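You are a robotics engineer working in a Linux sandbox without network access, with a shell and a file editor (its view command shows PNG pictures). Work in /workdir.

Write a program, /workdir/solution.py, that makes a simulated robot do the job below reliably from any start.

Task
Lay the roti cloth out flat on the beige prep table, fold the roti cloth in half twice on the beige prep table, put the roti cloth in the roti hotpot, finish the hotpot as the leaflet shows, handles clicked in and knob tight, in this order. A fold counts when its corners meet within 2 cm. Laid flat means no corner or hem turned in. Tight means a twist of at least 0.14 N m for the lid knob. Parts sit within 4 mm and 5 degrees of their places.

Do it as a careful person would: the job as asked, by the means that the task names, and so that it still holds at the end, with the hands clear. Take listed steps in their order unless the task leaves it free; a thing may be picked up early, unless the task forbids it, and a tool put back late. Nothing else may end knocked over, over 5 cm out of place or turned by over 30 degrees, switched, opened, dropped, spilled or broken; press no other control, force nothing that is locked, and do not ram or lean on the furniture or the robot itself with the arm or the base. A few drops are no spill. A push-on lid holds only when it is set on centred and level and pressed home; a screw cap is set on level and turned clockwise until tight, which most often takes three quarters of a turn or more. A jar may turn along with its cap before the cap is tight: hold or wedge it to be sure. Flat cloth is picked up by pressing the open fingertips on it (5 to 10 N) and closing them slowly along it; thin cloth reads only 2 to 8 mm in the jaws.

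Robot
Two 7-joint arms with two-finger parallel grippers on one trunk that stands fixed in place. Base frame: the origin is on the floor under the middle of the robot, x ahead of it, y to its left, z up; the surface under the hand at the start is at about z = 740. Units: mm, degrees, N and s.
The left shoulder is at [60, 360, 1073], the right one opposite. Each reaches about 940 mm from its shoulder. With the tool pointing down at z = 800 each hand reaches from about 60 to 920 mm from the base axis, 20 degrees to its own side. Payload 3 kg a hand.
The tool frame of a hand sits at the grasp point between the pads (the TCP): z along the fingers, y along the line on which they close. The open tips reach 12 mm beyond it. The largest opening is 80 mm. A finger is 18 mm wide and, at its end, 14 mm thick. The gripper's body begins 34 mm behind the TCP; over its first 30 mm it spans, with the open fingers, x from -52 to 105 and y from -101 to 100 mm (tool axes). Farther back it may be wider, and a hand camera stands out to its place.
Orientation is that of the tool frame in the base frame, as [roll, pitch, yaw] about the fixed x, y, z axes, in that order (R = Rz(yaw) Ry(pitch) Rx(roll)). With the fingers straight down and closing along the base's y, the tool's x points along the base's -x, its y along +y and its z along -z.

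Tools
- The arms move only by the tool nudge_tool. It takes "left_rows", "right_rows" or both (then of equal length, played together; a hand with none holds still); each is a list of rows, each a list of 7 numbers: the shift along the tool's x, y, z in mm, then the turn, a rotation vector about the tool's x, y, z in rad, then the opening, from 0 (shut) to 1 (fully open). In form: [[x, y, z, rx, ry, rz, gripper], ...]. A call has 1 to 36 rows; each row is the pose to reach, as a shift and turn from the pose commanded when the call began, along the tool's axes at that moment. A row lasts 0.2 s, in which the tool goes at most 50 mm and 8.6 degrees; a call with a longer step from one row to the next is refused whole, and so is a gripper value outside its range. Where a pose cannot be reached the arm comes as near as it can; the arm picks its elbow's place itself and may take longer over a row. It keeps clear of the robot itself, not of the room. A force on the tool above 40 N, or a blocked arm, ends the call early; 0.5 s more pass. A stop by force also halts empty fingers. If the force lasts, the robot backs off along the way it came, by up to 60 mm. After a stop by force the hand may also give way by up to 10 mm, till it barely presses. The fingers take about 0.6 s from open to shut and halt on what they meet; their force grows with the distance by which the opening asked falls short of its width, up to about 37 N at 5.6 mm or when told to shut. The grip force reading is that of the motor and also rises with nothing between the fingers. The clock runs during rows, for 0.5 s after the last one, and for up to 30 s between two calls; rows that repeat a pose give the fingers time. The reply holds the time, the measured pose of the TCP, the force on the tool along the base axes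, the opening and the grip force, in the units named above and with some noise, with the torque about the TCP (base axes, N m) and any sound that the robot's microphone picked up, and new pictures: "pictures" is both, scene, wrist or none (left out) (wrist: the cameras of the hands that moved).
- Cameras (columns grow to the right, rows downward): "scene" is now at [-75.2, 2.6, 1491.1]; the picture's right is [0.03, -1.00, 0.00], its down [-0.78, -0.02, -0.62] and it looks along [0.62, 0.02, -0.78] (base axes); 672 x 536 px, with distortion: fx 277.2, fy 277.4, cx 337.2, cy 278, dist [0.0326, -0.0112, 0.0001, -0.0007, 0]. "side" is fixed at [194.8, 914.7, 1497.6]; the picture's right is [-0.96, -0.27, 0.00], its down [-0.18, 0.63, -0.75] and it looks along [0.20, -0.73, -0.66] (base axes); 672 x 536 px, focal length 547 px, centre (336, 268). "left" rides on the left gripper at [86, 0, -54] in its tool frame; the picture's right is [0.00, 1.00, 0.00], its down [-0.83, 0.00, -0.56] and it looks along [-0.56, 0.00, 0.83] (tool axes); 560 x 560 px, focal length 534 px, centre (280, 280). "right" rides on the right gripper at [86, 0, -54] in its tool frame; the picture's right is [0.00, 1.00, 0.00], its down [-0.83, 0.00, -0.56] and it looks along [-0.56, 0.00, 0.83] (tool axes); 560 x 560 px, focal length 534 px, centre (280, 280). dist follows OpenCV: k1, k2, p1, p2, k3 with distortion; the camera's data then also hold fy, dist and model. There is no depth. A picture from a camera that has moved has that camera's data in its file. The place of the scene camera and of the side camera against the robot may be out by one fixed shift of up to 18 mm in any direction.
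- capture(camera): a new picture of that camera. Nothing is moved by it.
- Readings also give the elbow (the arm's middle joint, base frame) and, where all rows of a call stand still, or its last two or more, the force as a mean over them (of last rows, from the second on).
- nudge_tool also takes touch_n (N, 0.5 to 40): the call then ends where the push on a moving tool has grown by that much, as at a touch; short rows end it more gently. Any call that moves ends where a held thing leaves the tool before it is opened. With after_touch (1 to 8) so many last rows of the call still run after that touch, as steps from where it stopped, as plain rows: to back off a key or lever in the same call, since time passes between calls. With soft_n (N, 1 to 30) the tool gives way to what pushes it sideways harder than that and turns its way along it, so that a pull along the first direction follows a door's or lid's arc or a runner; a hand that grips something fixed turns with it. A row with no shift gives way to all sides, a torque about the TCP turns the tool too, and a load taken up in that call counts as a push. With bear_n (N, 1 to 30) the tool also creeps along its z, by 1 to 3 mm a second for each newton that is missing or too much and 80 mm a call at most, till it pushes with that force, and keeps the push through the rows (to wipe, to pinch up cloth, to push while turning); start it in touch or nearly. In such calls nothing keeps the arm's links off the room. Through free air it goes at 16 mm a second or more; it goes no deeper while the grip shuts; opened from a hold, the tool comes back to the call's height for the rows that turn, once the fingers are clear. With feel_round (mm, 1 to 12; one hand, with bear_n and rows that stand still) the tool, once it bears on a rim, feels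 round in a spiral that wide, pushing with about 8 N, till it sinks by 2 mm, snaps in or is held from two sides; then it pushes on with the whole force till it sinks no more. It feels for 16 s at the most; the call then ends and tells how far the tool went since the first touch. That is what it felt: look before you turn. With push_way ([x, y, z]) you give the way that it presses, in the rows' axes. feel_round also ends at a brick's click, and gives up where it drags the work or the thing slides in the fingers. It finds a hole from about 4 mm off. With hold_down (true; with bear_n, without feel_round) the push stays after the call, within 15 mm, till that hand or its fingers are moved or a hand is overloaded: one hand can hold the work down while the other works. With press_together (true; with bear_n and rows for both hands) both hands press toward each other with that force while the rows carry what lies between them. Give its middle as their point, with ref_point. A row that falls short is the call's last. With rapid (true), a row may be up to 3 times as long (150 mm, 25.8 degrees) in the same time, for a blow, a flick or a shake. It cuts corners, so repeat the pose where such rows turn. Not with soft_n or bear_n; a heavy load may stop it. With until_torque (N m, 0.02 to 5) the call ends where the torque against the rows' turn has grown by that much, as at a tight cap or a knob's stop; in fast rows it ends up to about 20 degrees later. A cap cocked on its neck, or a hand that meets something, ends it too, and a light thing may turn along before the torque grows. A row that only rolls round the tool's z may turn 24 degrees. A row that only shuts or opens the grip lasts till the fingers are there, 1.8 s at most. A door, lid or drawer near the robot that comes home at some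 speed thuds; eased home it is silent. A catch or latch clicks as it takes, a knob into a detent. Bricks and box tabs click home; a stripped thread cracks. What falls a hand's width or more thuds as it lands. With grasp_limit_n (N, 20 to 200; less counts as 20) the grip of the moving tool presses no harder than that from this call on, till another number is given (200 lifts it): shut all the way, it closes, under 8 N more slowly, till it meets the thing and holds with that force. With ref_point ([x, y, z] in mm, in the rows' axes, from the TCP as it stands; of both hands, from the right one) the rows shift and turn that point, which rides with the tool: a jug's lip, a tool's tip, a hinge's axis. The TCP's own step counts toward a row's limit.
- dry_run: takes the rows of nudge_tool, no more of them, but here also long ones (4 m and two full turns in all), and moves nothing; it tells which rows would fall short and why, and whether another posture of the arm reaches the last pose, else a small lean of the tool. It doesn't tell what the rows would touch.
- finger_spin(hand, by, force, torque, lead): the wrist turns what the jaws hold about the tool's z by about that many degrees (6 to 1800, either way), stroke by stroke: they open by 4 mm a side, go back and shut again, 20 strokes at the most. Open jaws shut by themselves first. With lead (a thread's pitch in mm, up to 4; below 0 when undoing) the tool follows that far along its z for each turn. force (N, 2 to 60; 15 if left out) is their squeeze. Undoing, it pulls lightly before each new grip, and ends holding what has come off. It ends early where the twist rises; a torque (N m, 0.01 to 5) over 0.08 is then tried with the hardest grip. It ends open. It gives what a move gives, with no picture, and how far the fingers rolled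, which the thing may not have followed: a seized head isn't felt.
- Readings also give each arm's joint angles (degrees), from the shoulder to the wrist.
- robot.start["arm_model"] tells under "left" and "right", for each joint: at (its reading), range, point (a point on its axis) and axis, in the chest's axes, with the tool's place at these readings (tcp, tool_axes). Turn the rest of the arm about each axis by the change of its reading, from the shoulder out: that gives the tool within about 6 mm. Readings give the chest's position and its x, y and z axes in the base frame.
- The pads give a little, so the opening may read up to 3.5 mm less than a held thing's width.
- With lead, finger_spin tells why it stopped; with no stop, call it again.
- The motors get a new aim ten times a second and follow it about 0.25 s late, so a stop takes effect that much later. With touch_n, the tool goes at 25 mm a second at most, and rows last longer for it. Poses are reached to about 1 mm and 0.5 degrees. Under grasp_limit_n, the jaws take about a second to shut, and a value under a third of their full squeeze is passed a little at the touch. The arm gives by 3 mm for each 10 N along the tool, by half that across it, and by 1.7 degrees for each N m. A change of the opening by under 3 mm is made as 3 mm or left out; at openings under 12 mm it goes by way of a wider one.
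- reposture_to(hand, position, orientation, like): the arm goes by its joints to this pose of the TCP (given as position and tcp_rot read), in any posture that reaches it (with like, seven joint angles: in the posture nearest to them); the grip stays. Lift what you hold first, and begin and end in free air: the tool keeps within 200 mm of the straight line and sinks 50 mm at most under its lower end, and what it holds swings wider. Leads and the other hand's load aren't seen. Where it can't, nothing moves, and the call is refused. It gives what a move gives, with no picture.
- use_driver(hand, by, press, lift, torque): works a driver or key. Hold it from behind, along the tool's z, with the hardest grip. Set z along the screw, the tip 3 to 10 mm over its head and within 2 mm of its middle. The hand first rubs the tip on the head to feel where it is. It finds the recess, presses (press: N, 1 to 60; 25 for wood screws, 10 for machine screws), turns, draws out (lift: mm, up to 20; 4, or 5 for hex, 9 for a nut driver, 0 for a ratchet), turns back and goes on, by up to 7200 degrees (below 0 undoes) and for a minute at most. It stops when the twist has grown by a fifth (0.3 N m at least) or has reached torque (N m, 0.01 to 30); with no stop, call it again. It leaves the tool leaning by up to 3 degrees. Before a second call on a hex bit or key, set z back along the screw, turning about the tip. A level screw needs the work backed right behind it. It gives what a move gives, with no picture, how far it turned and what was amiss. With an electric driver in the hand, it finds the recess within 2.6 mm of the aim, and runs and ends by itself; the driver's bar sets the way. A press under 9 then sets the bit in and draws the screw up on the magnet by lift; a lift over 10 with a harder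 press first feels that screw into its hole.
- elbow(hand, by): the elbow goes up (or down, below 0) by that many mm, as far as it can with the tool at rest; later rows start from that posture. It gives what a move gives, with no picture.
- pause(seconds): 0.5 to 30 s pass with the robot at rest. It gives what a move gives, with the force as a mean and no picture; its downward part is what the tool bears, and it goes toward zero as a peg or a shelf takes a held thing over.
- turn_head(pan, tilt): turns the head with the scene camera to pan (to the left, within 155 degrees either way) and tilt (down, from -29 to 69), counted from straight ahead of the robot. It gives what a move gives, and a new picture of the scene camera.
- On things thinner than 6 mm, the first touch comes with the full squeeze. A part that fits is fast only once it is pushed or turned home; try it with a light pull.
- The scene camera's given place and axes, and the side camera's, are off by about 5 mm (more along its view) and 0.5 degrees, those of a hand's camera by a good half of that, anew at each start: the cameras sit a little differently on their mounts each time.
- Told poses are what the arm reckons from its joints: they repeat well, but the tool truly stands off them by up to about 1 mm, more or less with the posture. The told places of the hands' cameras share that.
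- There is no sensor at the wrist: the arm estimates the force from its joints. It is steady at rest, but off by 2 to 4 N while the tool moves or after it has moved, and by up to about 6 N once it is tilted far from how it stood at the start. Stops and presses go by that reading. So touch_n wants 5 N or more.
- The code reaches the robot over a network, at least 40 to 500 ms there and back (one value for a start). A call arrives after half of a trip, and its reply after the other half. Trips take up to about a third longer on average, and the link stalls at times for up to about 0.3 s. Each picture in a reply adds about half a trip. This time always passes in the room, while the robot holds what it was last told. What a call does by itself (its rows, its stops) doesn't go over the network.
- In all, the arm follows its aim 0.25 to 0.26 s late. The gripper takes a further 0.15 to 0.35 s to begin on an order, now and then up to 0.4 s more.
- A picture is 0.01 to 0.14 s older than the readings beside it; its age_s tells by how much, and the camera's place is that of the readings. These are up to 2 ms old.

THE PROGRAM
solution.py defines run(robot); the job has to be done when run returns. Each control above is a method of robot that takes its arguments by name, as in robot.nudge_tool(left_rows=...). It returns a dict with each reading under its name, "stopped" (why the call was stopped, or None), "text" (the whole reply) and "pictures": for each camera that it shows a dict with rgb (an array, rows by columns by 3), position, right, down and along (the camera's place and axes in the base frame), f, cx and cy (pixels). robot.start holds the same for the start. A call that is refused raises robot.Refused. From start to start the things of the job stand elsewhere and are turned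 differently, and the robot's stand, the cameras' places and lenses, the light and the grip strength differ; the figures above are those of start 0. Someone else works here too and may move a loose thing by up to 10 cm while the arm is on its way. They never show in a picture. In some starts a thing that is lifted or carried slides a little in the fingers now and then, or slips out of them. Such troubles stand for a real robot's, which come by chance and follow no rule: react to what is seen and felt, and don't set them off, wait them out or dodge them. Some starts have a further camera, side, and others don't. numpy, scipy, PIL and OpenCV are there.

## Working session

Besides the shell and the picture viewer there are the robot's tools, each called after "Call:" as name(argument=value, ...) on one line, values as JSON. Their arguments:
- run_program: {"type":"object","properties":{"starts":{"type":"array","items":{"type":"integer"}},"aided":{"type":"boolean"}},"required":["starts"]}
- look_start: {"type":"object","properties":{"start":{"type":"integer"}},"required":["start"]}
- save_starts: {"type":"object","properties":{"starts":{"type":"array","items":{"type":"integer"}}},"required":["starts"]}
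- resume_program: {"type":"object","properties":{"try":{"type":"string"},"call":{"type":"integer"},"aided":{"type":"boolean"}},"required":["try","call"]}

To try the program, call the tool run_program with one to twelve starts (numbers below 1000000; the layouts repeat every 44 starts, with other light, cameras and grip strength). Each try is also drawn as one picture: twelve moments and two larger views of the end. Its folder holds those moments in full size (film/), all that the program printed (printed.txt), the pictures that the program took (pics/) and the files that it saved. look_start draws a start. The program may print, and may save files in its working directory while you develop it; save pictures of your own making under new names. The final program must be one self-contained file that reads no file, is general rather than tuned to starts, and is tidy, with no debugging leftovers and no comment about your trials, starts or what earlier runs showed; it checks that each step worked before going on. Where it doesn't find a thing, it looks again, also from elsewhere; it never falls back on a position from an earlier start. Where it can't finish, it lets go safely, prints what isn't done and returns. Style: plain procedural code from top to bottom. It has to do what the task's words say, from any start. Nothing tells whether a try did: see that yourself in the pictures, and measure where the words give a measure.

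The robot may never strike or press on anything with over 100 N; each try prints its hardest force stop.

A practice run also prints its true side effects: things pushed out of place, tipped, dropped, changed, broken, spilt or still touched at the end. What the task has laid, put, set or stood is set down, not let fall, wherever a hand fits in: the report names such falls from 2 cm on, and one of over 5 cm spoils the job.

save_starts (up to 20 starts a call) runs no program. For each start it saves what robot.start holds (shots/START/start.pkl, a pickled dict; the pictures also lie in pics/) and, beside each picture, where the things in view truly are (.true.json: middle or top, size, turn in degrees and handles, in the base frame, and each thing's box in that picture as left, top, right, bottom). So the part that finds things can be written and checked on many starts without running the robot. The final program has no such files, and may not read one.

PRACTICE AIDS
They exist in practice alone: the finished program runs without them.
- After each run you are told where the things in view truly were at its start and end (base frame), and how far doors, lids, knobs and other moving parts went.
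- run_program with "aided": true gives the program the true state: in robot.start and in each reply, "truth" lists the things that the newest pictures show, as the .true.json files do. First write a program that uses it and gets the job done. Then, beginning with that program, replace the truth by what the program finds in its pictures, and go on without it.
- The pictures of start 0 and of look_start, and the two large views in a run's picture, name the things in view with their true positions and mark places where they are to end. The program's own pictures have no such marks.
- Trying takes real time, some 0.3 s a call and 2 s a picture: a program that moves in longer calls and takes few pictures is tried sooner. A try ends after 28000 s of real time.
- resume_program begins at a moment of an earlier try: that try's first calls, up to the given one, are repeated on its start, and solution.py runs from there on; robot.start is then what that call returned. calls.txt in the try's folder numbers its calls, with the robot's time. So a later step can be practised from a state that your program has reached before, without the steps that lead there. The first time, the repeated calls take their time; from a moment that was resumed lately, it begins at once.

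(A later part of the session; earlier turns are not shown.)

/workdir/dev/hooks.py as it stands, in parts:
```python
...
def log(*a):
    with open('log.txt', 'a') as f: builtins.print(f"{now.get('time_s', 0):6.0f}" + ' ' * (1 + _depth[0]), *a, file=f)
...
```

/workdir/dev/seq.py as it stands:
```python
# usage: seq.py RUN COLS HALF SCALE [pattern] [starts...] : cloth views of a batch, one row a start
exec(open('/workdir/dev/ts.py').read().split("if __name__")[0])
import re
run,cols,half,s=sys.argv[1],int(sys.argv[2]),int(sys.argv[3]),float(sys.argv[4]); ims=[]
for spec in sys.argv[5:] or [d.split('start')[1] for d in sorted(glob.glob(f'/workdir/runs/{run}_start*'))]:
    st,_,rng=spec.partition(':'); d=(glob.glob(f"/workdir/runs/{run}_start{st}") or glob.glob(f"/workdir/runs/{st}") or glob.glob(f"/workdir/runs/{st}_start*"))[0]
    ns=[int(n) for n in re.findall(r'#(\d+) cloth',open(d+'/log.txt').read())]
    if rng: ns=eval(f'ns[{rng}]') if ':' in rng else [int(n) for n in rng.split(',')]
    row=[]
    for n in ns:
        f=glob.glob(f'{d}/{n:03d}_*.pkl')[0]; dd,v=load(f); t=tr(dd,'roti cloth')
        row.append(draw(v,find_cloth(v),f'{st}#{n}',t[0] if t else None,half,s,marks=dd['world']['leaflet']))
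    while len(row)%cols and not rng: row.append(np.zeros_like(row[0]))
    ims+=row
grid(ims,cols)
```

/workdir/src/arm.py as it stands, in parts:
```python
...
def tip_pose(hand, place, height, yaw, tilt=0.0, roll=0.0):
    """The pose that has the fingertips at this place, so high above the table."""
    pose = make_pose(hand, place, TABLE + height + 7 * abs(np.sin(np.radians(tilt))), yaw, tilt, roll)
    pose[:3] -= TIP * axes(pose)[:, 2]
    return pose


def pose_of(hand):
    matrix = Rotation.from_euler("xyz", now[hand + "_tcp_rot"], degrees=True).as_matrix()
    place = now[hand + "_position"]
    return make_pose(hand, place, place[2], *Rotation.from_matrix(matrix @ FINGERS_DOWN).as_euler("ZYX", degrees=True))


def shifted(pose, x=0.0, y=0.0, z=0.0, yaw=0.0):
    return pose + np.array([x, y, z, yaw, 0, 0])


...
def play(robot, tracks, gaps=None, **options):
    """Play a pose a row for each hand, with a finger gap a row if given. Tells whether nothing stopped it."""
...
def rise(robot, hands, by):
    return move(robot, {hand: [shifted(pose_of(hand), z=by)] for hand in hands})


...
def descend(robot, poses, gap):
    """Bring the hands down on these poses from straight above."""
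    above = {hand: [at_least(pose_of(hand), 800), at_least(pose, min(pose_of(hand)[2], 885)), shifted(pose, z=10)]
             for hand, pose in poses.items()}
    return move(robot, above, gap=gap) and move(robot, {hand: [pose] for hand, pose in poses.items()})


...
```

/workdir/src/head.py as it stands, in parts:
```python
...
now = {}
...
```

```bash
cd /workdir && cat src/pot.py; cat dev/hooks.py; sed -n 28,52p src/see.py
```

```text
# ---------------------------------------------------------------- finishing the hotpot

def holds_part(name):
    return grip["right"] == 0 and gap_of("right") > GRIPS[name]["width"] / 2


def feel_down(robot, pose):
    """Lower the right hand toward a pose till it touches something, and give the height at which it ends."""
    move(robot, {"right": [pose]}, step=8, touch_n=9)
    return pose_of("right")[2]


def press_down(robot, force, **options):
    """Press what the right hand holds straight down, and give the height at which the hand ends."""
    play(robot, {"right": [pose_of("right")] * 10}, bear_n=force, **options)
    return pose_of("right")[2]


def let_part_go(robot, name):
    set_gap(robot, "right", GRIPS[name]["gap"])
    rise(robot, ["right"], 70)


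def wrist_yaw(place, yaw):
    """Of the two yaws that give the same grip, the one that leaves the right wrist more room."""
    middle = middle_yaw("right", place)
    return middle + wrap(yaw - middle, 180)


def take(robot, name, likely):
    """Find a part and grip it from above with the right hand. Gives the pose in which it was gripped."""
    finder = {"handle": find_handle, "lid": find_lid, "knob": find_knob}[name]
    for _ in range(4):
        part = locate(robot, "right", name, finder, likely, STUD_TOP)
        likely = part["centre"]
        yaws = {"handle": [part.get("heading")], "lid": [middle_yaw("right", likely)], "knob": [0, 30, -30, 60, -60, 90]}[name]
        poses = [make_pose("right", likely, part["top"] - GRIPS[name]["below top"], wrist_yaw(likely, yaw) + half)
                 for yaw in yaws for half in (0, 180)]
        pose = next((pose for pose in poses if has_room("right", pose)), poses[0])
        if move(robot, {"right": [at_least(pose, 890), shifted(pose, z=24)]}, gap=GRIPS[name]["gap"]) and feel_down(robot, pose) < pose[2] + 3:
            if abs(set_gap(robot, "right", 0) - GRIPS[name]["width"]) < 2.5:
                return pose_of("right")
        let_part_go(robot, name)
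    raise GiveUp(f"the {name} can't be gripped")


def carry(robot, name, to):
    """Lift the held part clear of the things and take it level to above a pose. Tells whether it is still held."""
    start, level = pose_of("right"), GRIPS[name]["carried at"]
    return (move(robot, {"right": [at_least(start, level)]}, step=15)
            and move(robot, {"right": [at_least(to, level)]}, step=25, hold=1) and holds_part(name))


def fit_part(robot, name, likely, goal, seat):
    """Take a part to its goal and seat it. If it slips out or doesn't go in, find it anew and try again."""
    for _ in range(5):
        pose = goal(robot)
        home = take(robot, name, likely)
        if carry(robot, name, pose) and seat(robot, pose) and holds_part(name):
            return let_part_go(robot, name)
        if holds_part(name) and carry(robot, name, home):
            feel_down(robot, shifted(home, z=-2))
        likely = pose_of("right")[:2]
        let_part_go(robot, name)
    raise GiveUp(f"the {name} doesn't go in")


def check_right_camera(robot):
    beside_pot = world["pot"]["centre"] + [-40, -290]
    measure_tint(robot, "right", beside_pot)
    world["tray"] = locate(robot, "right", "handle tray", find_tray, beside_pot, STUD_TOP, within=60)["centre"]
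    knob = locate(robot, "right", "knob", find_knob, world["tray"] - [60, 0], STUD_TOP, within=30)
    world["knob"] = calibrate(robot, "right", find_knob, knob["centre"], STUD_TOP)


def handle_goal(robot, side):
    pot = locate_pot(robot, "right")
    socket = side + wrap(pot["sockets"] - side, 180)
    place = pot["centre"] + SOCKET_RADIUS * toward(socket)
    return make_pose("right", place, FITTED_HANDLE_TOP - 7, wrist_yaw(place, socket + 90))


def seat_handle(robot, pose):
    if not -6 < feel_down(robot, shifted(pose, z=-10)) - pose[2] < 23:
        return False
    for force in (24, 30):
        if "snap" not in now["text"] and press_down(robot, force) > pose[2] + 6.5 and "snap" not in now["text"]:
            rise(robot, ["right"], 6)
            press_down(robot, force, feel_round=3)
    return "snap" in now["text"] or abs(pose_of("right")[2] - pose[2]) < 6.5


def fit_handles(robot):
    check_right_camera(robot)
    far_side = 90 + wrap(world["pot"]["sockets"] - 90, 180)
    for side in (far_side, far_side + 180):
        fit_part(robot, "handle", world["tray"] + [20, 0], lambda robot: handle_goal(robot, side), seat_handle)
    world["socket top"] = FITTED_HANDLE_TOP


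def lid_goal(robot):
    centre = locate_pot(robot, "right")["centre"]
    return make_pose("right", centre, SEATED_STUD_TOP + 3, middle_yaw("right", centre))


def seat_lid(robot, pose):
    if not -6 < feel_down(robot, shifted(pose, z=-10)) - pose[2] < 22:
        return False
    if press_down(robot, 8) > pose[2] + 2.5:
        press_down(robot, 10, feel_round=4)
    return True


def fit_lid(robot):
    fit_part(robot, "lid", world["tray"] + [30, -280], lid_goal, seat_lid)
    world["level in pot"] = SEATED_STUD_TOP - RING_BELOW_STUD + 3
    for _ in range(3):
        lid = locate(robot, "right", "lid", find_lid, world["pot"]["centre"], SEATED_STUD_TOP - RING_BELOW_STUD)
        if lid["top"] < SEATED_STUD_TOP + 3 and np.linalg.norm(lid["centre"] - world["pot"]["centre"]) < 5:
            return
        pose = take(robot, "lid", lid["centre"])
        pose = make_pose("right", world["pot"]["centre"], SEATED_STUD_TOP + 3, pose[3])
        if carry(robot, "lid", pose):
            seat_lid(robot, pose)
        let_part_go(robot, "lid")
    raise GiveUp("the lid doesn't sit in the pot")


def knob_goal(robot):
    centre = locate(robot, "right", "lid", find_lid, world["pot"]["centre"], SEATED_STUD_TOP - RING_BELOW_STUD)["centre"]
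    return make_pose("right", centre, SET_KNOB_TOP - GRIPS["knob"]["below top"], middle_yaw("right", centre))


def regrip_knob(robot, pose):
    """Open the fingers, turn the hand back to a pose over the knob and shut them again."""
    set_gap(robot, "right", 50)
    start, above = shifted(pose_of("right"), z=7), shifted(pose, z=7)
    play(robot, {"right": np.linspace(start, above, int(abs(above[3] - start[3]) / 20) + 3)})
    move(robot, {"right": [pose]}, step=8)
    return abs(set_gap(robot, "right", 0) - GRIPS["knob"]["width"]) < 2.5


def twist(robot, by, step, **options):
    """Turn the right hand clockwise, bearing down so that lid and pot hold still, and give the torque that it feels."""
    start = pose_of("right")
    angles = np.concatenate([np.linspace(0, by, int(by / step) + 2)[1:], [by] * 3])
    play(robot, {"right": [shifted(start, yaw=-angle) for angle in angles]}, bear_n=17, **options)
    return now["right_torque"][2]


def felt_twist(robot):
    """The mean torque over a few short turns, as a single reading is coarse."""
    return np.mean([twist(robot, 6, 4) for _ in range(4)])


def screw_knob(robot, pose):
    """Set the knob on the stud and turn it until the twist has risen well over that of the loose knob."""
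    if not -5 < feel_down(robot, shifted(pose, z=-9)) - pose[2] < 22:
        return False
    if press_down(robot, 8) > pose[2] + 1.5:
        press_down(robot, 8, feel_round=3)
    loose = []
    for _ in range(10):
        if not regrip_knob(robot, shifted(pose, z=-1.5, yaw=135)):
            set_gap(robot, "right", GRIPS["knob"]["gap"])
            return False
        loose = loose or [felt_twist(robot)]
        twist(robot, 230, 23, until_torque=0.3)
        torque = felt_twist(robot)
        if torque > np.median(loose) + 0.27:
            return True
        loose.append(torque)
    let_part_go(robot, "knob")
    raise GiveUp("the knob doesn't come tight")


def fit_knob(robot):
    fit_part(robot, "knob", world["knob"], knob_goal, screw_knob)




# ======== DEV HOOKS
import pickle, builtins, functools, time, traceback
_n = [0]; _depth = [0]; _R = [None]
def log(*a):
    with open('log.txt', 'a') as f: builtins.print(f"{now.get('time_s', 0):6.0f}" + ' ' * (1 + _depth[0]), *a, file=f)
def brief(v):
    if isinstance(v, (bool, np.bool_)) or v is None or isinstance(v, str): return str(v)
    if isinstance(v, (int, float, np.number)): return f'{float(v):.1f}'.rstrip('0').rstrip('.') if v else '0'
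    if isinstance(v, dict): return '{' + ' '.join(f'{k}:{brief(x)}' for k, x in v.items() if k not in ('plan', 'mask', 'tinted', 'levels', 'outline', 'bends', 'hull', 'lay', 'lift')) + '}'
    if isinstance(v, (list, tuple, np.ndarray)): return '[' + ','.join(brief(x) for x in v) + ']' if len(v) < 9 else '..'
    return '_'
def tru(name): return [t for t in now.get('truth') or [] if t['name'] == name and 'centre' in t]
def _trace(name, args=True):
    f = globals()[name]
    @functools.wraps(f)
    def g(*a, **k):
        log(name, *(brief(x) for x in a[1:] if args), f'(call {_R[0].n})'); _depth[0] += 1
        try: r = f(*a, **k)
        finally: _depth[0] -= 1
        if r is not None: log(' ->', brief(r), 'gaps', now['left_finger_gap'], now['right_finger_gap'])
        return r
    globals()[name] = g
for _f in ('pinch', 'scoop', 'calibrate', 'take', 'press_down', 'feel_down', 'carry', 'push_over_edge', 'over_cloth'): _trace(_f)
for _f in ('drag_out', 'fold_once', 'fold_again', 'stow_cloth', 'square_up', 'let_cloth_go', 'spread', 'fit_handles', 'fit_lid', 'fit_knob'): _trace(_f, False)
_slide = slide
def slide(robot, stations, gap):
    r = _slide(robot, stations, gap)
    log('slide', brief(stations[0][[0, 1, 3]].round()), brief(stations[-1][[0, 1, 3]].round()), 'gap', round(gap), r, '' if np.linalg.norm(pose_of('left')[:2] - stations[-1][:2]) < 5 else 'OFF ' + brief(pose_of('left')))
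    return r
_glance = glance
def glance(robot, hand, aim):
    v = _glance(robot, hand, aim); _n[0] += 1
    pic = dict(now['pictures'][hand]); name = traceback.extract_stack()[-4].name
    pickle.dump({'pic': pic, 'truth': now.get('truth'), 'tint': world['tint'][hand].copy(), 'position': v['position'], 'clear': v['clear'], 'aim': aim, 'world': dict(world), 'call': _R[0].n},
                open(f'{_n[0]:03d}_{name}.pkl', 'wb'))
    return v
_locate = locate
def locate(robot, hand, name, *a, **k):
    r = _locate(robot, hand, name, *a, **k)
    key = {'hotpot': 'roti hotpot', 'handle': 'hotpot handle', 'lid': 'hotpot lid', 'knob': 'lid knob'}.get(name, name); T = tru(key)
    if name == 'roti cloth':
        t = T[0] if T else None
        log(f'#{_n[0]} cloth a={r["area"]:.2f}', brief(r['centre'].round()), ' '.join(f"{'WPD'[sum(b['kind'])]}{b['fit']*100:.0f}" for b in r['bends'] if b['fit'] > .5), 'box', brief([box_of(r)[k] for k in ('length', 'width', 'heading')]),
            t and (brief(t['own_corners']), t['lies_open'], t['top_z']), f'(call {_R[0].n})')
    else:
        T = sorted(T, key=lambda t: np.linalg.norm(r['centre'] - t['centre'][:2]))
        log(f'#{_n[0]}', name, brief(r), T and ('err', brief(r['centre'] - T[0]['centre'][:2]), T[0]['yaw']))
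    return r
_move = move
def move(robot, paths, *a, **k):
    r = _move(robot, paths, *a, **k)
    if not r and not now['stopped']: log('MOVE SHORT', {h: (brief(pose_of(h)), brief(p[-1]), brief(now[h + '_joint angles'])) for h, p in paths.items()})
    return r
class Spy:
    def __init__(s, robot, n): s.r = robot; s.n = n; s.start = robot.start; s.Refused = robot.Refused
    def __getattr__(s, name):
        def call(**k):
            r = getattr(s.r, name)(**k); s.n += 1
            if name == 'reposture_to': log('reposture', k['hand'], brief(now[k['hand'] + '_joint angles']), brief(r[k['hand'] + '_joint angles']))
            odd = [l[:170] for l in r['text'].split('\n') if l.startswith(('heard', 'stopped')) or 'left the' in l]
            if odd: log('!!', *odd, f'(call {s.n})')
            return r
        return call
def print(*a): log(*a); builtins.print(*a)
_run = run
def dev(robot, body=None, saved=None, n=0):
    robot = _R[0] = Spy(robot, n)
    try:
        if body is None: return _run(robot)
        now.update(robot.start); grip.update({h: 0 if gap_of(h) < 12 else min(gap_of(h), 80) for h in HANDS})
        if saved: world.update(pickle.loads(saved))
        body(robot)
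    except GiveUp as e: print('GiveUp', e)
    except Exception: log(traceback.format_exc()); raise
    finally: log('END cpu', round(time.process_time()), brief(world.get('camera error')))

def sample(image, plan, points):
    at = np.asarray(points) - plan["origin"]
    return ndimage.map_coordinates(np.asarray(image, np.float32), [at[..., 1], at[..., 0]], order=1)


def disc(radius):
    return cv2.getStructuringElement(cv2.MORPH_ELLIPSE, (2 * radius + 1, 2 * radius + 1))


def grown(mask, radius):
    change = cv2.dilate if radius > 0 else cv2.erode
    return change(mask.astype(np.uint8), disc(abs(radius))) > 0


def largest(mask):
    labels, count = ndimage.label(mask)
    return labels == 1 + np.bincount(labels.ravel())[1:].argmax() if count else mask


def outline_of(mask, plan):
    contour = max(cv2.findContours(mask.astype(np.uint8), cv2.RETR_EXTERNAL, cv2.CHAIN_APPROX_NONE)[0], key=len)
    points = contour[:, 0] + plan["origin"]
    lengths = np.concatenate([[0], np.cumsum(np.linalg.norm(np.diff(points, axis=0), axis=1))])
    steps = np.arange(0, lengths[-1], 1.0)
```

```bash
cd /workdir && ls runs/072_start2 | head -50 | tr '\n' ' '; echo; for s in 2 22; do echo == $s; grep -v "^ *[0-9]* *slide\|over_cloth\|-> True gaps" runs/072_start$s/log.txt | tail -32 | cut -c1-230; done
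```

```text
001_survey.pkl 002_locate.pkl 003_locate.pkl 004_g.pkl 005_g.pkl 006_locate.pkl 007_locate.pkl 008_cloth_only.pkl 009_locate.pkl 010_slide.pkl 011_locate.pkl 012_slide.pkl 013_locate.pkl 014_slide.pkl 015_locate.pkl 016_locate.pkl 017_locate.pkl 018_locate.pkl 019_slide.pkl 020_locate.pkl 021_locate.pkl 022_slide.pkl 023_locate.pkl 024_locate.pkl 025_locate.pkl 026_slide.pkl 027_locate.pkl 028_locate.pkl 029_slide.pkl 030_locate.pkl 031_cloth_only.pkl 032_locate.pkl 033_locate.pkl 034_locate.pkl 035_locate.pkl 036_locate.pkl 037_locate.pkl 038_locate.pkl 039_locate.pkl 040_locate.pkl 041_locate.pkl 042_locate.pkl 043_locate.pkl 044_locate.pkl 045_locate.pkl 046_locate.pkl calls.txt film film.png log.txt 
== 2
    38    #9 cloth a=0.28 [464,56] D52 W52 P55 P58 P74 box [254,136.3,163.7] ('[[363,93,741],[482,95,741],[580,89,741],[436,-8,798]]', 0.29, 818.0) (call 19)
    56    #11 cloth a=0.37 [508,397] W100 P68 D89 W55 box [252.1,145,117.6] ('[[420,452,741],[545,457,741],[625,317,741],[485,299,741]]', 0.38, 778.0) (call 26)
    80    #13 cloth a=0.60 [454,378] W100 P100 D88 W96 box [275.6,216.7,61.1] ('[[397,537,745],[591,437,741],[449,203,741],[350,313,741]]', 0.62, 770.0) (call 34)
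   104    reposture left [-117.4,36,140.5,139.7,-54.2,87.3,-59.4] [-6,-28.4,17.7,143,-28.6,65.5,-80.2]
   110    #16 cloth a=0.97 [447,379] P100 D100 P97 W100 box [279.9,268,76] ('[[608,477,745],[544,212,741],[284,285,741],[352,546,741]]', 0.99, 749.0) (call 45)
   110    -> [[284.4,284.2],[543,212.6],[608.3,477.3],[349.2,544.9]] gaps 79.4 80.2
   110   pinch {right:[418.5,267.8,755,76.1,0,0] left:[473.9,491.7,755,-103.9,0,0]} (call 45)
   153   let_cloth_go (call 50)
   165   #17 cloth a=0.50 [451,243] P100 D96 P100 W100 box [276.9,136.5,90.3] ('[[519,377,748],[520,105,741],[514,107,741],[515,381,745]]', 0.51, 752.0) (call 57)
   165  fold_again (call 57)
   165   push_over_edge 275 (call 57)
   167    #18 cloth a=0.50 [450,243] P100 D94 P100 W100 box [276.4,137.3,90.2] ('[[519,377,748],[520,105,741],[514,107,741],[515,381,745]]', 0.51, 752.0) (call 59)
   172    !! stopped in row 5 (left hand): the force on the tool passed its limit at 40 N (the readings are from after the stop); the commanded pose is now the measured one (call 63)
   181    #21 cloth a=0.50 [451,244] P100 D95 P100 W100 box [277,138,90] ('[[519,378,748],[520,105,741],[514,107,741],[515,382,745]]', 0.51, 751.0) (call 68)
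   195    #23 cloth a=0.50 [452,500] P100 D97 W100 box [276.4,136.7,89.7] ('[[519,637,747],[520,364,741],[515,365,741],[516,641,743]]', 0.52, 748.0) (call 75)
   195    -> [[451.5,364.4],-0.3] gaps 80.2 50.2
   195   scoop 473.6 (call 75)
   204    -> 2.3 gaps 2.3 50.2
   220   #24 cloth a=0.25 [451,432] P100 W99 P100 D88 box [138.7,138.2,90.6] ('[[517,365,742],[521,365,741],[515,367,741],[517,368,744]]', 0.26, 755.0) (call 83)
   220  stow_cloth (call 83)
   222   #25 cloth a=0.25 [451,432] P100 W96 P100 D97 box [138,138,90] ('[[517,365,742],[521,365,741],[515,367,741],[517,368,744]]', 0.26, 755.0) (call 85)
   247   reposture left [121.9,-16.4,-68.6,119.1,-32.8,36.2,-152.3] [62.7,-6.6,-13.4,121.3,-8.9,31,-168.1]
   249   #27 hotpot {centre:[497.6,-133.3] sockets:105.8 radius:127.3} ('err', '[-0.4,-0.3]', -164.0)
   249   push_over_edge 133.5 (call 94)
   254    #28 cloth a=0.26 [451,427] P100 D95 P99 W98 box [140,138,90] ('[[387,497,742],[383,498,741],[389,496,741],[386,494,744]]', 0.27, 753.0) (call 96)
   267    #30 cloth a=0.23 [452,571] P100 D99 D65 W100 box [140.1,135.7,0.8] ('[[386,642,731],[383,643,729],[388,641,729],[386,640,734]]', 0.25, 753.0) (call 103)
   267    -> [[451,507.6],0.8] gaps 79.4 50.2
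   267   scoop 435.5 (call 103)
   277    -> 3.4 gaps 3.4 50.2
   287   potglance None {centre:[497.6,-133.3] sockets:105.8 radius:127.3}
   340  GiveUp the hotpot is not to be seen
   340  END cpu 18 {left:[-3.1,1.3,2.6] right:[0,0,0]}
== 22
   173  fold_again (call 62)
   173   push_over_edge 275 (call 62)
   175    #19 cloth a=0.50 [495,221] P100 D100 P100 W100 box [275,137,90] ('[[562,360,742],[561,85,741],[559,81,741],[555,355,741]]', 0.53, 755.0) (call 64)
   190    #21 cloth a=0.49 [495,450] P99 D97 W100 box [273.1,137.4,89.7] ('[[563,591,736],[561,317,741],[559,312,741],[556,586,736]]', 0.53, 753.0) (call 71)
   190    -> [[494.5,315.5],-0.3] gaps 80.0 49.9
   190   scoop 516.6 (call 71)
   201    -> 2.6 gaps 2.6 49.9
   218   #22 cloth a=0.25 [493,384] P67 W93 P84 D75 box [139.2,135.6,178] ('[[559,313,742],[561,318,741],[558,313,741],[556,321,743]]', 0.26, 755.0) (call 79)
   218  stow_cloth (call 79)
   220   #23 cloth a=0.25 [493,384] P68 W98 P85 D73 box [139.2,135.7,177.9] ('[[559,313,742],[561,318,741],[558,313,741],[556,321,743]]', 0.26, 755.0) (call 81)
   245   #25 hotpot {centre:[631.4,-157] sockets:172 radius:127.5} ('err', '[0.4,0]', -98.0)
   245   push_over_edge 133.5 (call 89)
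   250    #26 cloth a=0.25 [492,385] P87 D74 P66 W94 box [138.4,135.9,178.4] ('[[425,454,741],[424,449,741],[426,454,741],[428,446,743]]', 0.27, 754.0) (call 91)
   264    #28 cloth a=0.24 [492,523] P87 D100 W96 box [138.2,135.9,179.3] ('[[424,593,741],[422,589,740],[425,592,733],[427,585,743]]', 0.27, 754.0) (call 98)
   264    -> [[490.9,456.7],-0.7] gaps 79.8 49.9
   264   scoop 478.9 (call 98)
   274    -> 3.5 gaps 3.5 49.9
   285   potglance None {centre:[631.4,-157] sockets:172 radius:127.5}
   288   MOVE SHORT {'left': ('[611.1,-215.2,1008.1,-41.3,-0.3,-7]', '[598.9,-132.4,1187,-217.1,34.2,0]', '[42.2,63.8,7.8,27.7,0,87.8,4.3]')}
   290   MOVE SHORT {'left': ('[610.2,-214.3,1008.6,-42.3,-0.2,-7]', '[598.9,-132.4,1187,-217.1,34.2,0]', '[42,62.5,7.9,30,0,87.1,3.3]')}
   291   MOVE SHORT {'left': ('[609.4,-212.2,1009.9,-43.5,-0.2,-7]', '[598.9,-132.4,1187,-217.1,34.2,0]', '[41.6,60.4,8.1,33.7,0,85.8,2.1]')}
   291   potglance None {centre:[631.4,-157] sockets:172 radius:127.5}
   294   MOVE SHORT {'left': ('[607.2,-208.5,1011.9,-46.9,0.7,-6.7]', '[586.4,-77,1187,-214.4,34.2,0]', '[42.2,64.9,8.3,24.7,-0.9,91.5,-1.1]')}
   295   MOVE SHORT {'left': ('[605.6,-204.2,1015.5,-50,1.2,-6.6]', '[586.4,-77,1187,-214.4,34.2,0]', '[41.8,62.9,8.4,27.8,-1,91.3,-4.2]')}
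   297   MOVE SHORT {'left': ('[604,-202.2,1016.6,-51.9,1.6,-6.3]', '[586.4,-77,1187,-214.4,34.2,0]', '[42,62.9,8.3,27.3,-1.4,92.3,-5.9]')}
   297   potglance None {centre:[631.4,-157] sockets:172 radius:127.5}
   308   #33 hotpot {centre:[631.5,-157] sockets:172.2 radius:127.5} ('err', '[0.5,-0]', -98.0)
   313   MOVE SHORT {'left': ('[602.4,-169.4,1106.6,-138.7,18.8,-3.5]', '[616,-235.2,967.7,-0,-8.2,-8.8]', '[54.1,56.2,-14.8,28.2,-6.7,99,-93.6]')}
   315   MOVE SHORT {'left': ('[602,-169.6,1104.4,-137.8,18.8,-3.4]', '[617.7,-130,782,-0,0,0]', '[54.1,56.7,-14.9,27.5,-6.5,99.4,-92.7]')}
   324   #35 cloth a=0.20 [635,-173] D72 D64 box [144.6,141.7,131.3] ('[[700,-139,753],[719,-191,754],[728,-199,753],[683,-143,761]]', 0.28, 794.0) (call 123)
   330  GiveUp the cloth doesn't lie folded in the hotpot
   330  END cpu 15 {left:[2,-0.8,-0.3] right:[0,0,0]}
```

```bash
cd /workdir && for s in 8 19; do echo == $s; cat runs/072_start$s/log.txt | grep -v "over_cloth" | cut -c1-200 | tail -48; done
```

```text
== 8
   124    -> [[454.2,308.3],[642.1,502.5],[451.4,693.9],[270.2,499.7]] gaps 79.9 79.9
   124   square_up (call 52)
   129     -> True gaps 79.9 79.9
   129    !! stopped in row 6 (left hand): the force on the tool passed its limit at 40 N (the readings are from after the stop); the commanded pose is now the measured one (call 56)
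   132    slide [450,441,-90] [405,410,-134] gap 80 False OFF [450.7,441.3,803.4,-89.9,0.1,0.1]
   132    -> False gaps 79.9 79.9
   132   -> False gaps 79.9 79.9
   132  fold_once (call 57)
   132   spread (call 57)
   135    #20 cloth a=0.97 [453,501] P100 D100 P100 W100 box [277.2,275.1,135] ('[[643,501,741],[456,304,741],[268,499,741],[452,695,743]]', 0.99, 746.0) (call 59)
   135    -> [[454,307.9],[641.6,502],[450.7,694.2],[269.6,499.8]] gaps 79.9 79.9
   135   square_up (call 59)
   139     -> True gaps 79.9 79.9
   144    slide [450,441,-90] [406,409,-134] gap 80 True 
   144    -> True gaps 79.9 79.9
   144   spread (call 64)
   147    #22 cloth a=0.97 [442,453] D100 P100 W100 P100 box [276.5,274.7,97.1] ('[[592,334,741],[319,304,741],[291,559,741],[558,607,743]]', 0.98, 753.0) (call 66)
   153     -> True gaps 79.9 79.9
   165    slide [459,443,-30] [455,471,-90] gap 80 True 
   168    reposture left [-68.1,-55.8,57.4,144.6,14.5,60.1,-115.7] [-18.6,-28.2,16.2,143.1,-29.4,65.5,-79.8]
   170    #24 cloth a=0.97 [451,496] P100 W100 P100 D100 box [275.4,274.8,42] ('[[441,303,741],[261,512,741],[460,684,741],[645,489,743]]', 0.99, 750.0) (call 75)
   177     -> True gaps 79.9 79.9
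   189    slide [480,485,-20] [454,455,-90] gap 80 True 
   191    #26 cloth a=0.98 [452,488] P100 W100 P100 D100 box [275.9,275.5,63.4] ('[[270,428,741],[394,671,741],[632,549,741],[516,303,743]]', 1.0, 745.0) (call 83)
   191    -> [[269.3,429.7],[516.2,307],[629.1,549.9],[394.4,671.4]] gaps 79.9 79.9
   191   square_up (call 83)
   196     -> True gaps 79.9 79.9
   200    slide [450,430,-90] [475,395,-64] gap 80 True 
   200    -> True gaps 79.9 79.9
   200   spread (call 88)
   203    #28 cloth a=0.98 [461,458] P100 W100 P100 D100 box [277.5,275.7,79.8] ('[[304,348,741],[356,619,741],[619,561,741],[576,303,743]]', 0.99, 753.0) (call 90)
   208     -> True gaps 79.9 79.9
   222    slide [443,482,-60] [459,466,90] gap 80 True 
   229    #30 cloth a=0.95 [457,505] D100 P100 W100 P100 box [272.5,272.3,46.6] ('[[647,507,741],[452,315,741],[269,500,741],[448,694,743]]', 0.97, 753.0) (call 98)
   237     -> True gaps 79.9 79.9
   252    slide [477,526,50] [453,415,-90] gap 80 True 
   256    #33 cloth a=0.99 [451,455] P100 W100 P100 D100 box [276.7,276.3,90.7] ('[[316,317,741],[316,592,741],[583,595,741],[593,322,743]]', 1.0, 747.0) (call 108)
   262     -> True gaps 79.9 79.9
   274    slide [476,436,-40] [456,465,-90] gap 80 True 
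   276    #35 cloth a=0.99 [454,499] P100 W100 P100 D100 box [276.3,275.4,131.1] ('[[264,512,741],[468,692,741],[646,490,741],[443,304,743]]', 1.0, 746.0) (call 116)
   276    -> [[443,307],[642.8,491.3],[467.7,690.5],[262.6,514.1]] gaps 79.9 79.9
   276   square_up (call 116)
   280     -> True gaps 79.9 79.9
   285    slide [450,441,-90] [408,407,-131] gap 80 True 
   285    -> True gaps 79.9 79.9
   285   -> False gaps 79.9 79.9
   285  GiveUp the folds don't come out true
   285  END cpu 15 {left:[0.6,-0.9,-4.1] right:[0,0,0]}
== 19
    14  #3 table's corner {centre:[243.1,669.5]} []
    14  calibrate left _ [303.1,609.5] 740 (call 7)
    34  GiveUp the left camera can't be checked
    34  END cpu 2 {left:[0,0,0] right:[0,0,0]}
```

```bash
cd /workdir && head -45 runs/072_start8/log.txt | grep -v over_cloth | cut -c1-220; python3 dev/seq.py x 4 300 0.7 072_start8:18,20,22,24,26,28,30,33
```

```text
    14  #3 table's corner {centre:[246.5,719.2]} []
    14  calibrate left _ [306.5,659.2] 740 (call 7)
    25   -> [245.6,719.4] gaps 79.9 79.9
    32  #7 hotpot {centre:[469.7,9.5] sockets:41.2 radius:126.3} ('err', '[0.7,1.5]', 131.0)
    35  fold_once (call 17)
    35   spread (call 17)
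    40    #10 cloth a=0.32 [423,228] P61 W100 P57 W53 box [246.7,153.4,2] ('[[312,236,741],[356,271,770],[520,300,741],[416,121,741]]', 0.35, 783.0) (call 21)
    50     -> True gaps 27.9 79.9
    56    slide [488,264,60] [461,564,60] gap 28 True 
    62    #12 cloth a=0.48 [421,470] W100 P71 P66 P66 box [235.4,234.9,77.7] ('[[317,396,741],[312,490,746],[491,602,741],[474,349,741]]', 0.49, 780.0) (call 28)
    70     -> True gaps 51.8 79.9
    86    slide [459,545,60] [460,367,-90] gap 52 True 
    88    #14 cloth a=0.77 [470,506] P100 D100 P100 W100 box [278.4,271.7,138.5] ('[[433,697,741],[630,517,741],[453,312,741],[352,556,743]]', 0.79, 758.0) (call 36)
    96     -> True gaps 51.8 79.9
   110    slide [573,516,3] [459,358,-90] gap 52 True 
   112    reposture left [-69.6,-57.2,58.6,144.1,16.4,60.1,-118] [-26.4,-29.4,23.1,143.3,-26.1,63.1,-83.7]
   115    #16 cloth a=0.97 [454,501] D100 P100 W100 P100 box [277.2,275.8,135] ('[[643,501,741],[456,304,741],[268,499,741],[452,694,743]]', 0.99, 746.0) (call 45)
   115    -> [[454.4,308.2],[642.4,502.4],[452,694.2],[270.4,500.6]] gaps 79.9 79.9
   115   square_up (call 45)
   119     -> True gaps 79.9 79.9
   119    !! stopped in row 5 (left hand): the force on the tool passed its limit at 40 N (the readings are from after the stop); the commanded pose is now the measured one (call 49)
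   122    slide [450,442,-90] [405,410,-134] gap 80 False OFF [450.3,441.4,802.9,-89.7,0.1,0.2]
   122    -> False gaps 79.9 79.9
   122   -> False gaps 79.9 79.9
   122  fold_once (call 50)
   122   spread (call 50)
   124    #18 cloth a=0.97 [453,501] D100 P100 W100 P100 box [277.2,275.1,135] ('[[643,501,741],[456,304,741],[268,499,741],[452,694,743]]', 0.99, 746.0) (call 52)
   124    -> [[454.2,308.3],[642.1,502.5],[451.4,693.9],[270.2,499.7]] gaps 79.9 79.9
   124   square_up (call 52)
   129     -> True gaps 79.9 79.9
   129    !! stopped in row 6 (left hand): the force on the tool passed its limit at 40 N (the readings are from after the stop); the commanded pose is now the measured one (call 56)
   132    slide [450,441,-90] [405,410,-134] gap 80 False OFF [450.7,441.3,803.4,-89.9,0.1,0.1]
   132    -> False gaps 79.9 79.9
   132   -> False gaps 79.9 79.9
   132  fold_once (call 57)
   132   spread (call 57)
   135    #20 cloth a=0.97 [453,501] P100 D100 P100 W100 box [277.2,275.1,135] ('[[643,501,741],[456,304,741],[268,499,741],[452,695,743]]', 0.99, 746.0) (call 59)
   135    -> [[454,307.9],[641.6,502],[450.7,694.2],[269.6,499.8]] gaps 79.9 79.9
   135   square_up (call 59)
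```

View /workdir/dev/v.png

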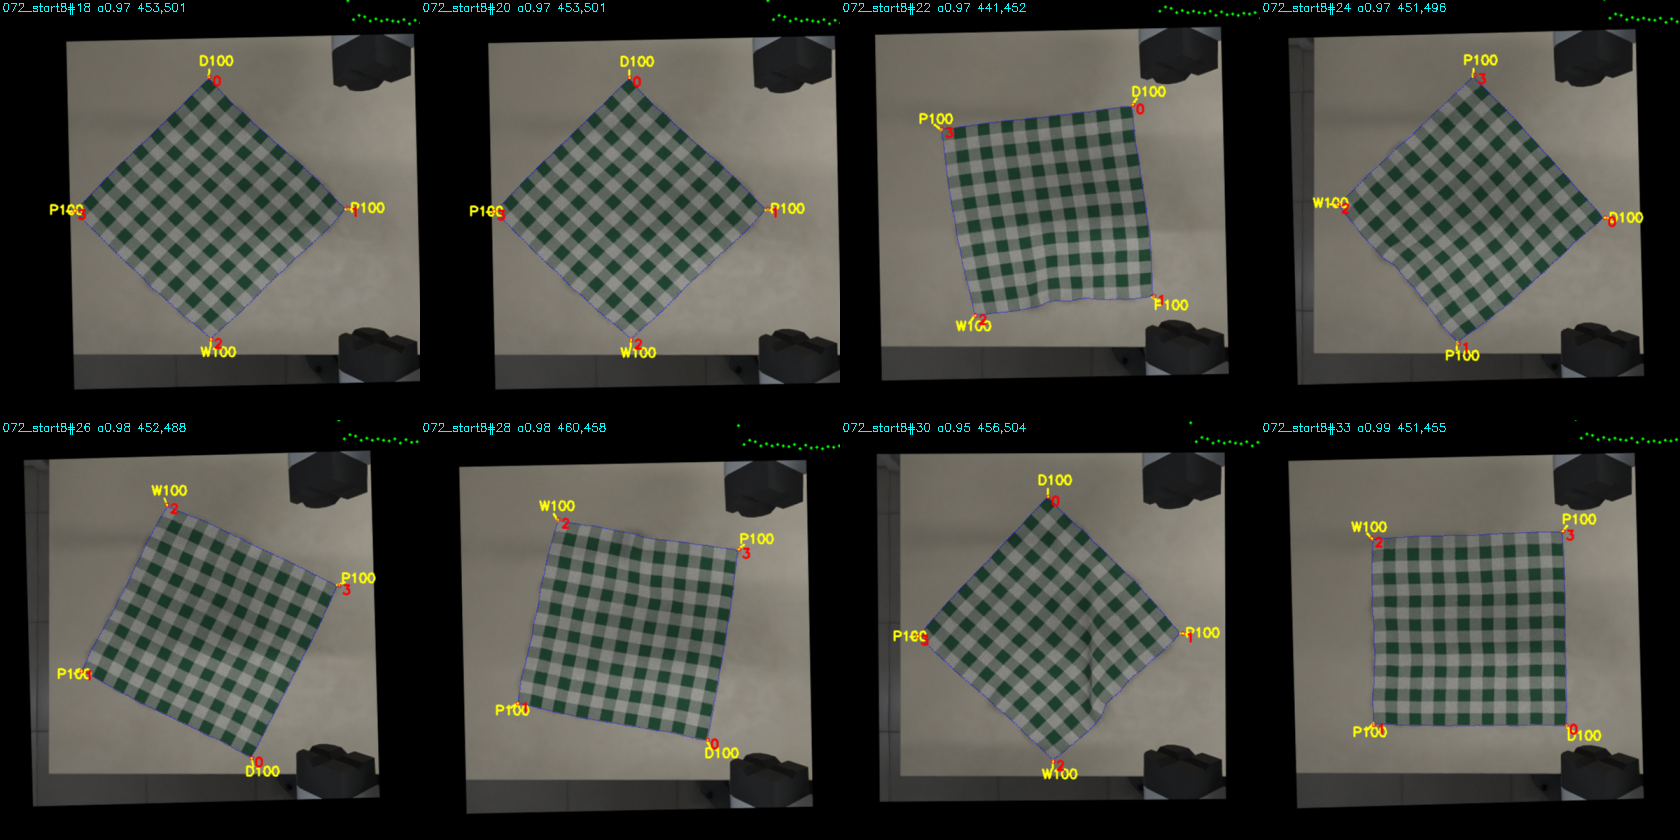

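```bash
cd /workdir && sed -n 46,58p runs/072_start8/calls.txt | cut -c1-330; echo; grep -n -B3 -A2 '!!' runs/072_start17/log.txt | cut -c1-200; grep -c '!! stopped' runs/07[0-2]_*/log.txt | grep -v ':0'
```

```text
46 118.1 s nudge_tool
47 118.9 s nudge_tool
48 119.0 s capture
49 120.7 s nudge_tool
50 122.0 s nudge_tool
51 124.4 s nudge_tool
52 124.6 s capture
53 127.9 s nudge_tool
54 128.7 s nudge_tool
55 128.9 s capture
56 130.9 s nudge_tool
57 132.1 s nudge_tool
58 134.6 s nudge_tool

16-    86    #13 cloth a=0.75 [456,335] P100 P100 W100 box [297.9,251.2,116.3] ('[[511,527,751],[604,350,741],[428,151,741],[307,394,741]]', 0.78, 755.0) (call 35)
17-    93    over_cloth (call 37)
18-    93     -> True gaps 79.9 79.9
19:    93    !! stopped in row 6 (left hand): the force on the tool passed its limit at 40 N (the readings are from after the stop); the commanded pose is now the measured one (call 39)
20-    97    slide [381,347,-177] [438,224,-90] gap 80 False OFF [380.7,347,803.8,-176.7,-0.1,0]
21-   101    #15 cloth a=0.75 [456,335] P100 P100 W100 box [296.5,252.7,116.6] ('[[511,527,750],[604,350,741],[428,151,741],[306,394,741]]', 0.77, 755.0) (call 42)
--
30-   157    #19 cloth a=0.97 [456,344] P100 W100 P100 D100 box [275.2,273.6,125.7] ('[[426,155,746],[267,380,741],[483,535,741],[644,319,741]]', 0.99, 749.0) (call 59)
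31-   162    over_cloth (call 61)
32-   162     -> True gaps 79.9 79.9
33:   162    !! stopped in row 6 (left hand): the force on the tool passed its limit at 40 N (the readings are from after the stop); the commanded pose is now the measured one (call 63)
34-   166    slide [438,323,-130] [455,292,-90] gap 80 False OFF [439,323.4,803,-129.9,0.2,-0.1]
35-   169    #21 cloth a=0.97 [456,344] P100 W100 P100 D100 box [275.4,273.7,125.7] ('[[426,155,745],[267,380,741],[483,536,741],[644,319,741]]', 0.99, 749.0) (call 66)
--
39-   188    #23 cloth a=0.97 [457,333] D100 P100 W100 P95 box [275.9,273.5,156.4] ('[[527,155,745],[276,269,741],[386,514,741],[630,406,741]]', 0.98, 751.0) (call 74)
40-   195    over_cloth (call 76)
41-   195     -> True gaps 79.9 79.9
42:   195    !! stopped in row 5 (left hand): the force on the tool passed its limit at 40 N (the readings are from after the stop); the commanded pose is now the measured one (call 78)
43-   199    slide [414,394,-40] [436,250,90] gap 80 False OFF [413.6,394.1,803,-40,-0.1,0]
44-   202    #25 cloth a=0.98 [456,334] D100 P100 W100 P100 box [275.9,273.2,156.5] ('[[527,155,745],[275,268,741],[384,514,741],[630,406,741]]', 0.99, 750.0) (call 81)
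runs/070_start11/log.txt:5
runs/070_start2/log.txt:2
runs/070_start22/log.txt:5
runs/070_start29/log.txt:7
runs/070_start3/log.txt:6
runs/070_start4/log.txt:5
runs/070_start5/log.txt:6
runs/070_start7/log.txt:7
runs/072_start17/log.txt:3
runs/072_start2/log.txt:1
runs/072_start8/log.txt:2
```

```bash
cd /workdir && ls runs/072_start8/ runs/072_start8/pics | grep -v pkl | head; cat runs/072_start8/printed.txt | head; grep -h '!! stopped' runs/06[4-9]_*/log.txt runs/070_*/log.txt | cut -c1-120 | grep -c "limit at 40"; grep -h -A1 '!! stopped' runs/06[0-9]_*/log.txt | grep -c 'slide'; grep -h -c 'slide' runs/06[0-9]_*/log.txt | paste -sd+ | bc
```

```text
runs/072_start8/:
calls.txt
film
film.png
log.txt
pics
printed.txt
solution.py

runs/072_start8/pics:
GiveUp the folds don't come out true
33
0bash: bc: command not found
```

```bash
cd /workdir && diff <(sed -n '/^def slide/,/^def shove/p' runs/070_start2/solution.py) <(sed -n '/^def slide/,/^def shove/p' runs/072_start2/solution.py | head -20); diff <(sed -n '/^def play/,/^def glance/p' runs/070_start2/solution.py) <(sed -n '/^def play/,/^def glance/p' runs/072_start2/solution.py); for r in 060 061 062 063 064 065 066 067 068 069 070 072; do echo $r $(cat runs/${r}_*/log.txt 2>/dev/null | grep -c ' slide ') $(cat runs/${r}_*/log.txt 2>/dev/null | grep -c 'slide.*False'); done; cat dev/r.py; cat dev/b.sh; cat dev/x3.py
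```

```text
3c3,4
<     if not descend(robot, {"left": stations[0]}, gap):
---
>     if not descend(robot, {"left": stations[0]}, gap) or not over_cloth(robot):
>         rise(robot, ["left"], 50)
20,77d20
< _glance = glance
< def glance(robot, hand, aim):
<     v = _glance(robot, hand, aim); _n[0] += 1
<     pic = dict(now['pictures'][hand]); name = traceback.extract_stack()[-4].name
<     pickle.dump({'pic': pic, 'truth': now.get('truth'), 'tint': world['tint'][hand].copy(), 'position': v['position'], 'clear': v['clear'], 'aim': aim, 'world': dict(world), 'call': _R[0].n},
<                 open(f'{_n[0]:03d}_{name}.pkl', 'wb'))
<     return v
< _locate = locate
< def locate(robot, hand, name, *a, **k):
<     r = _locate(robot, hand, name, *a, **k)
<     key = {'hotpot': 'roti hotpot', 'handle': 'hotpot handle', 'lid': 'hotpot lid', 'knob': 'lid knob'}.get(name, name); T = tru(key)
<     if name == 'roti cloth':
<         t = T[0] if T else None
<         log(f'#{_n[0]} cloth a={r["area"]:.2f}', brief(r['centre'].round()), ' '.join(f"{'WPD'[sum(b['kind'])]}{b['fit']*100:.0f}" for b in r['bends'] if b['fit'] > .5), 'box', brief([box_of(r)[k] for k in ('length', 'width', 'heading')]),
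<             t and (brief(t['own_corners']), t['lies_open'], t['top_z']), f'(call {_R[0].n})')
<     else:
<         T = sorted(T, key=lambda t: np.linalg.norm(r['centre'] - t['centre'][:2]))
<         log(f'#{_n[0]}', name, brief(r), T and ('err', brief(r['centre'] - T[0]['centre'][:2]), T[0]['yaw']))
<     return r
< _move = move
< def move(robot, paths, *a, **k):
<     r = _move(robot, paths, *a, **k)
<     if not r and not now['stopped']: log('MOVE SHORT', {h: (brief(pose_of(h)), brief(p[-1]), brief(now[h + '_joint angles'])) for h, p in paths.items()})
<     return r
< class Spy:
<     def __init__(s, robot, n): s.r = robot; s.n = n; s.start = robot.start; s.Refused = robot.Refused
<     def __getattr__(s, name):
<         def call(**k):
<             r = getattr(s.r, name)(**k); s.n += 1
<             if name == 'reposture_to': log('reposture', k['hand'], brief(now[k['hand'] + '_joint angles']), brief(r[k['hand'] + '_joint angles']))
<             odd = [l[:170] for l in r['text'].split('\n') if l.startswith(('heard', 'stopped')) or 'left the' in l]
<             if odd: log('!!', *odd, f'(call {s.n})')
<             return r
<         return call
< def print(*a): log(*a); builtins.print(*a)
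< _run = run
< def dev(robot, body=None, saved=None, n=0):
<     robot = _R[0] = Spy(robot, n)
<     try:
<         if body is None: return _run(robot)
<         now.update(robot.start); grip.update({h: 0 if gap_of(h) < 12 else min(gap_of(h), 80) for h in HANDS})
<         if saved: world.update(pickle.loads(saved))
<         body(robot)
<     except GiveUp as e: print('GiveUp', e)
<     except Exception: log(traceback.format_exc()); raise
<     finally: log('END cpu', round(time.process_time()), brief(world.get('camera error')))
< def state(robot):
<     now.update(robot.capture(camera='scene'))
<     return [(n[-3:], brief(t['centre']), t['yaw'], t['tilt']) for n in ('lid knob', 'hotpot lid', 'roti hotpot') for t in tru(n)]
< _felt = felt_twist
< def felt_twist(robot):
<     r = _felt(robot); log('felt', round(r, 3), 'z', brief(pose_of('right')[2]), 'yaw', round(pose_of('right')[3]), *(state(robot) if now.get('truth') else ())); return r
< def full(robot): pass
< def assembly(robot):
<     now.update(robot.capture(camera='scene')); t = tru('roti hotpot')[0]; world['pot'] = {'centre': np.array(t['centre'][:2]), 'sockets': t['yaw'] + 90}
<     world['level in pot'] = 752.0
<     park(robot, 'left'); fit_handles(robot); fit_lid(robot); fit_knob(robot); park(robot, 'right'); log('finished')
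< def run(robot): dev(robot)
63,64c63
<     place = [400, 560] if hand == "left" else [400, -330]
<     go_high(robot, hand, make_pose(hand, place, 1020, -90 * SIDE_OF[hand]))
---
>     go_high(robot, hand, make_pose(hand, [400, 560 * SIDE_OF[hand]], 1020, -90 * SIDE_OF[hand]))
060 0 0
061 0 0
062 0 0
063 53 0
064 4 0
065 0 0
066 0 0
067 0 0
068 0 0
069 0 0
070 62 0
072 98 6
# usage: r.py BODY OVERRIDES run_start:view ... : builds a solution that resumes from these saved views
import sys,glob,pickle,subprocess,re
body,x=sys.argv[1],sys.argv[2]; saved={}
for spec in sys.argv[3:]:
    run,n=spec.split(':'); d=pickle.load(open(glob.glob(f'/workdir/runs/{run}/{int(n):03d}_*.pkl')[0],'rb'))
    t=[float(l.split()[1]) for l in open(f'/workdir/runs/{run}/calls.txt') if l.split()[0]==str(d['call'])][0]
    w=d['world']; w['cloth']=d['aim']
    saved[t]=(pickle.dumps(w),d['call']); print(run,'call',d['call'],'t',t)
subprocess.run(['sh','/workdir/dev/b.sh',f"dev(robot, {body}, *SAVED[min(SAVED, key=lambda t: abs(t - robot.start['time_s']))])",x if x!='-' else ''])
open('/workdir/solution.py','a').write(f'SAVED = {saved!r}\n')
cd /workdir; cat src/head.py src/arm.py src/see.py src/cloth.py src/pot.py src/main.py > solution.py
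if [ -n "$1" ]; then cat dev/hooks.py >> solution.py; [ -n "$2" ] && cat dev/$2.py >> solution.py; echo "def run(robot): $1" >> solution.py; fi
python3 -c "import ast;ast.parse(open('solution.py').read())"; python3 -m pyflakes solution.py 2>/dev/null | grep -v redefinition; wc -l solution.py
def cloth_test(robot):
    fold_cloth(robot); stow_cloth(robot)
def pot_test(robot):
    fit_handles(robot); fit_lid(robot); fit_knob(robot); park(robot, 'right')
_find_pot = find_pot
def find_pot(view):
    r = _find_pot(view)
    if view['position'][2] < 1100: log('potglance', brief(r), brief(world['pot']))
    return r
def cloth_only(robot):
    now.update(robot.start); grip.update({h: 80 for h in HANDS}); survey(robot); fold_cloth(robot); stow_cloth(robot); log('finished')
```

```bash
cd /workdir && cat > dev/x8.py <<'E'
def bear_test(robot):
    for name, height, cap in (('plain5', 5, 0), ('cap5', 5, 1), ('cap2', 2, 1), ('plain2', 2, 0)):
        out = []
        for i in range(8):
            pose = tip_pose('left', [450, 441], height, -90)
            descend(robot, {'left': pose}, 80); z0 = pose_of('left')[2]; f0 = now['left_ft_force'][2]
            if cap: now.update(robot.capture(camera='left'))
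            z1 = pose_of('left')[2]; f1 = now['left_ft_force'][2]
            p = shifted(pose, z=pose_of('left')[2] - pose[2])
            ok = play(robot, {'left': [p] * 6}, bear_n=8)
            out.append((ok, round(z0, 1), round(z1, 1), f0, f1, round(pose_of('left')[2], 1), now['left_ft_force'][2]))
            rise(robot, ['left'], 50)
        log(name, *out)
E
python3 dev/r.py bear_test x8 072_start8:16
```

```text
1331 solution.py
072_start8 call 45 t 114.8
```

Call:
resume_program(try="072_start8", call=45)

```text
start 8: the program ran to its end; ended at 288 s after 144 calls; force stops 0; side effects: none; picture: runs/073_start8/film.png
truly, at the start (base frame, mm): roti cloth middle [398.0, 225.0, 752.0], its own corners [[312.0, 236.0, 741.0], [356.0, 271.0, 770.0], [520.0, 300.0, 741.0], [416.0, 121.0, 741.0]], 35% lying open; beige prep table top [645.0, -80.0, 740.0], turned -90.0 degrees; roti hotpot top [469.0, 8.0, 752.0], turned 131.0 degrees; roti hotpot middle [469.0, 8.0, 775.0], turned 131.0 degrees; hotpot lid middle [517.0, -590.0, 758.0], turned 147.0 degrees; lid knob middle [382.0, -284.0, 758.0], turned -97.0 degrees; hotpot handle middle [430.0, -290.0, 778.0], turned -97.0 degrees; hotpot handle middle [493.0, -297.0, 778.0], turned -97.0 degrees; handle tray middle [442.0, -291.0, 750.0], turned -97.0 degrees; hotpot leaflet middle [806.0, 83.0, 873.0], turned -94.0 degrees
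truly, at the end (base frame, mm): roti cloth middle [455.0, 499.0, 741.0], its own corners [[644.0, 500.0, 741.0], [457.0, 305.0, 741.0], [270.0, 496.0, 741.0], [453.0, 695.0, 743.0]], 98% lying open; roti hotpot top [469.0, 8.0, 752.0], turned 131.0 degrees; roti hotpot middle [469.0, 8.0, 775.0], turned 131.0 degrees; hotpot lid middle [517.0, -590.0, 758.0], turned 147.0 degrees; lid knob middle [382.0, -284.0, 758.0], turned -97.0 degrees; hotpot handle middle [430.0, -290.0, 778.0], turned -97.0 degrees; hotpot handle middle [493.0, -297.0, 778.0], turned -97.0 degrees; handle tray middle [442.0, -291.0, 750.0], turned -97.0 degrees
```

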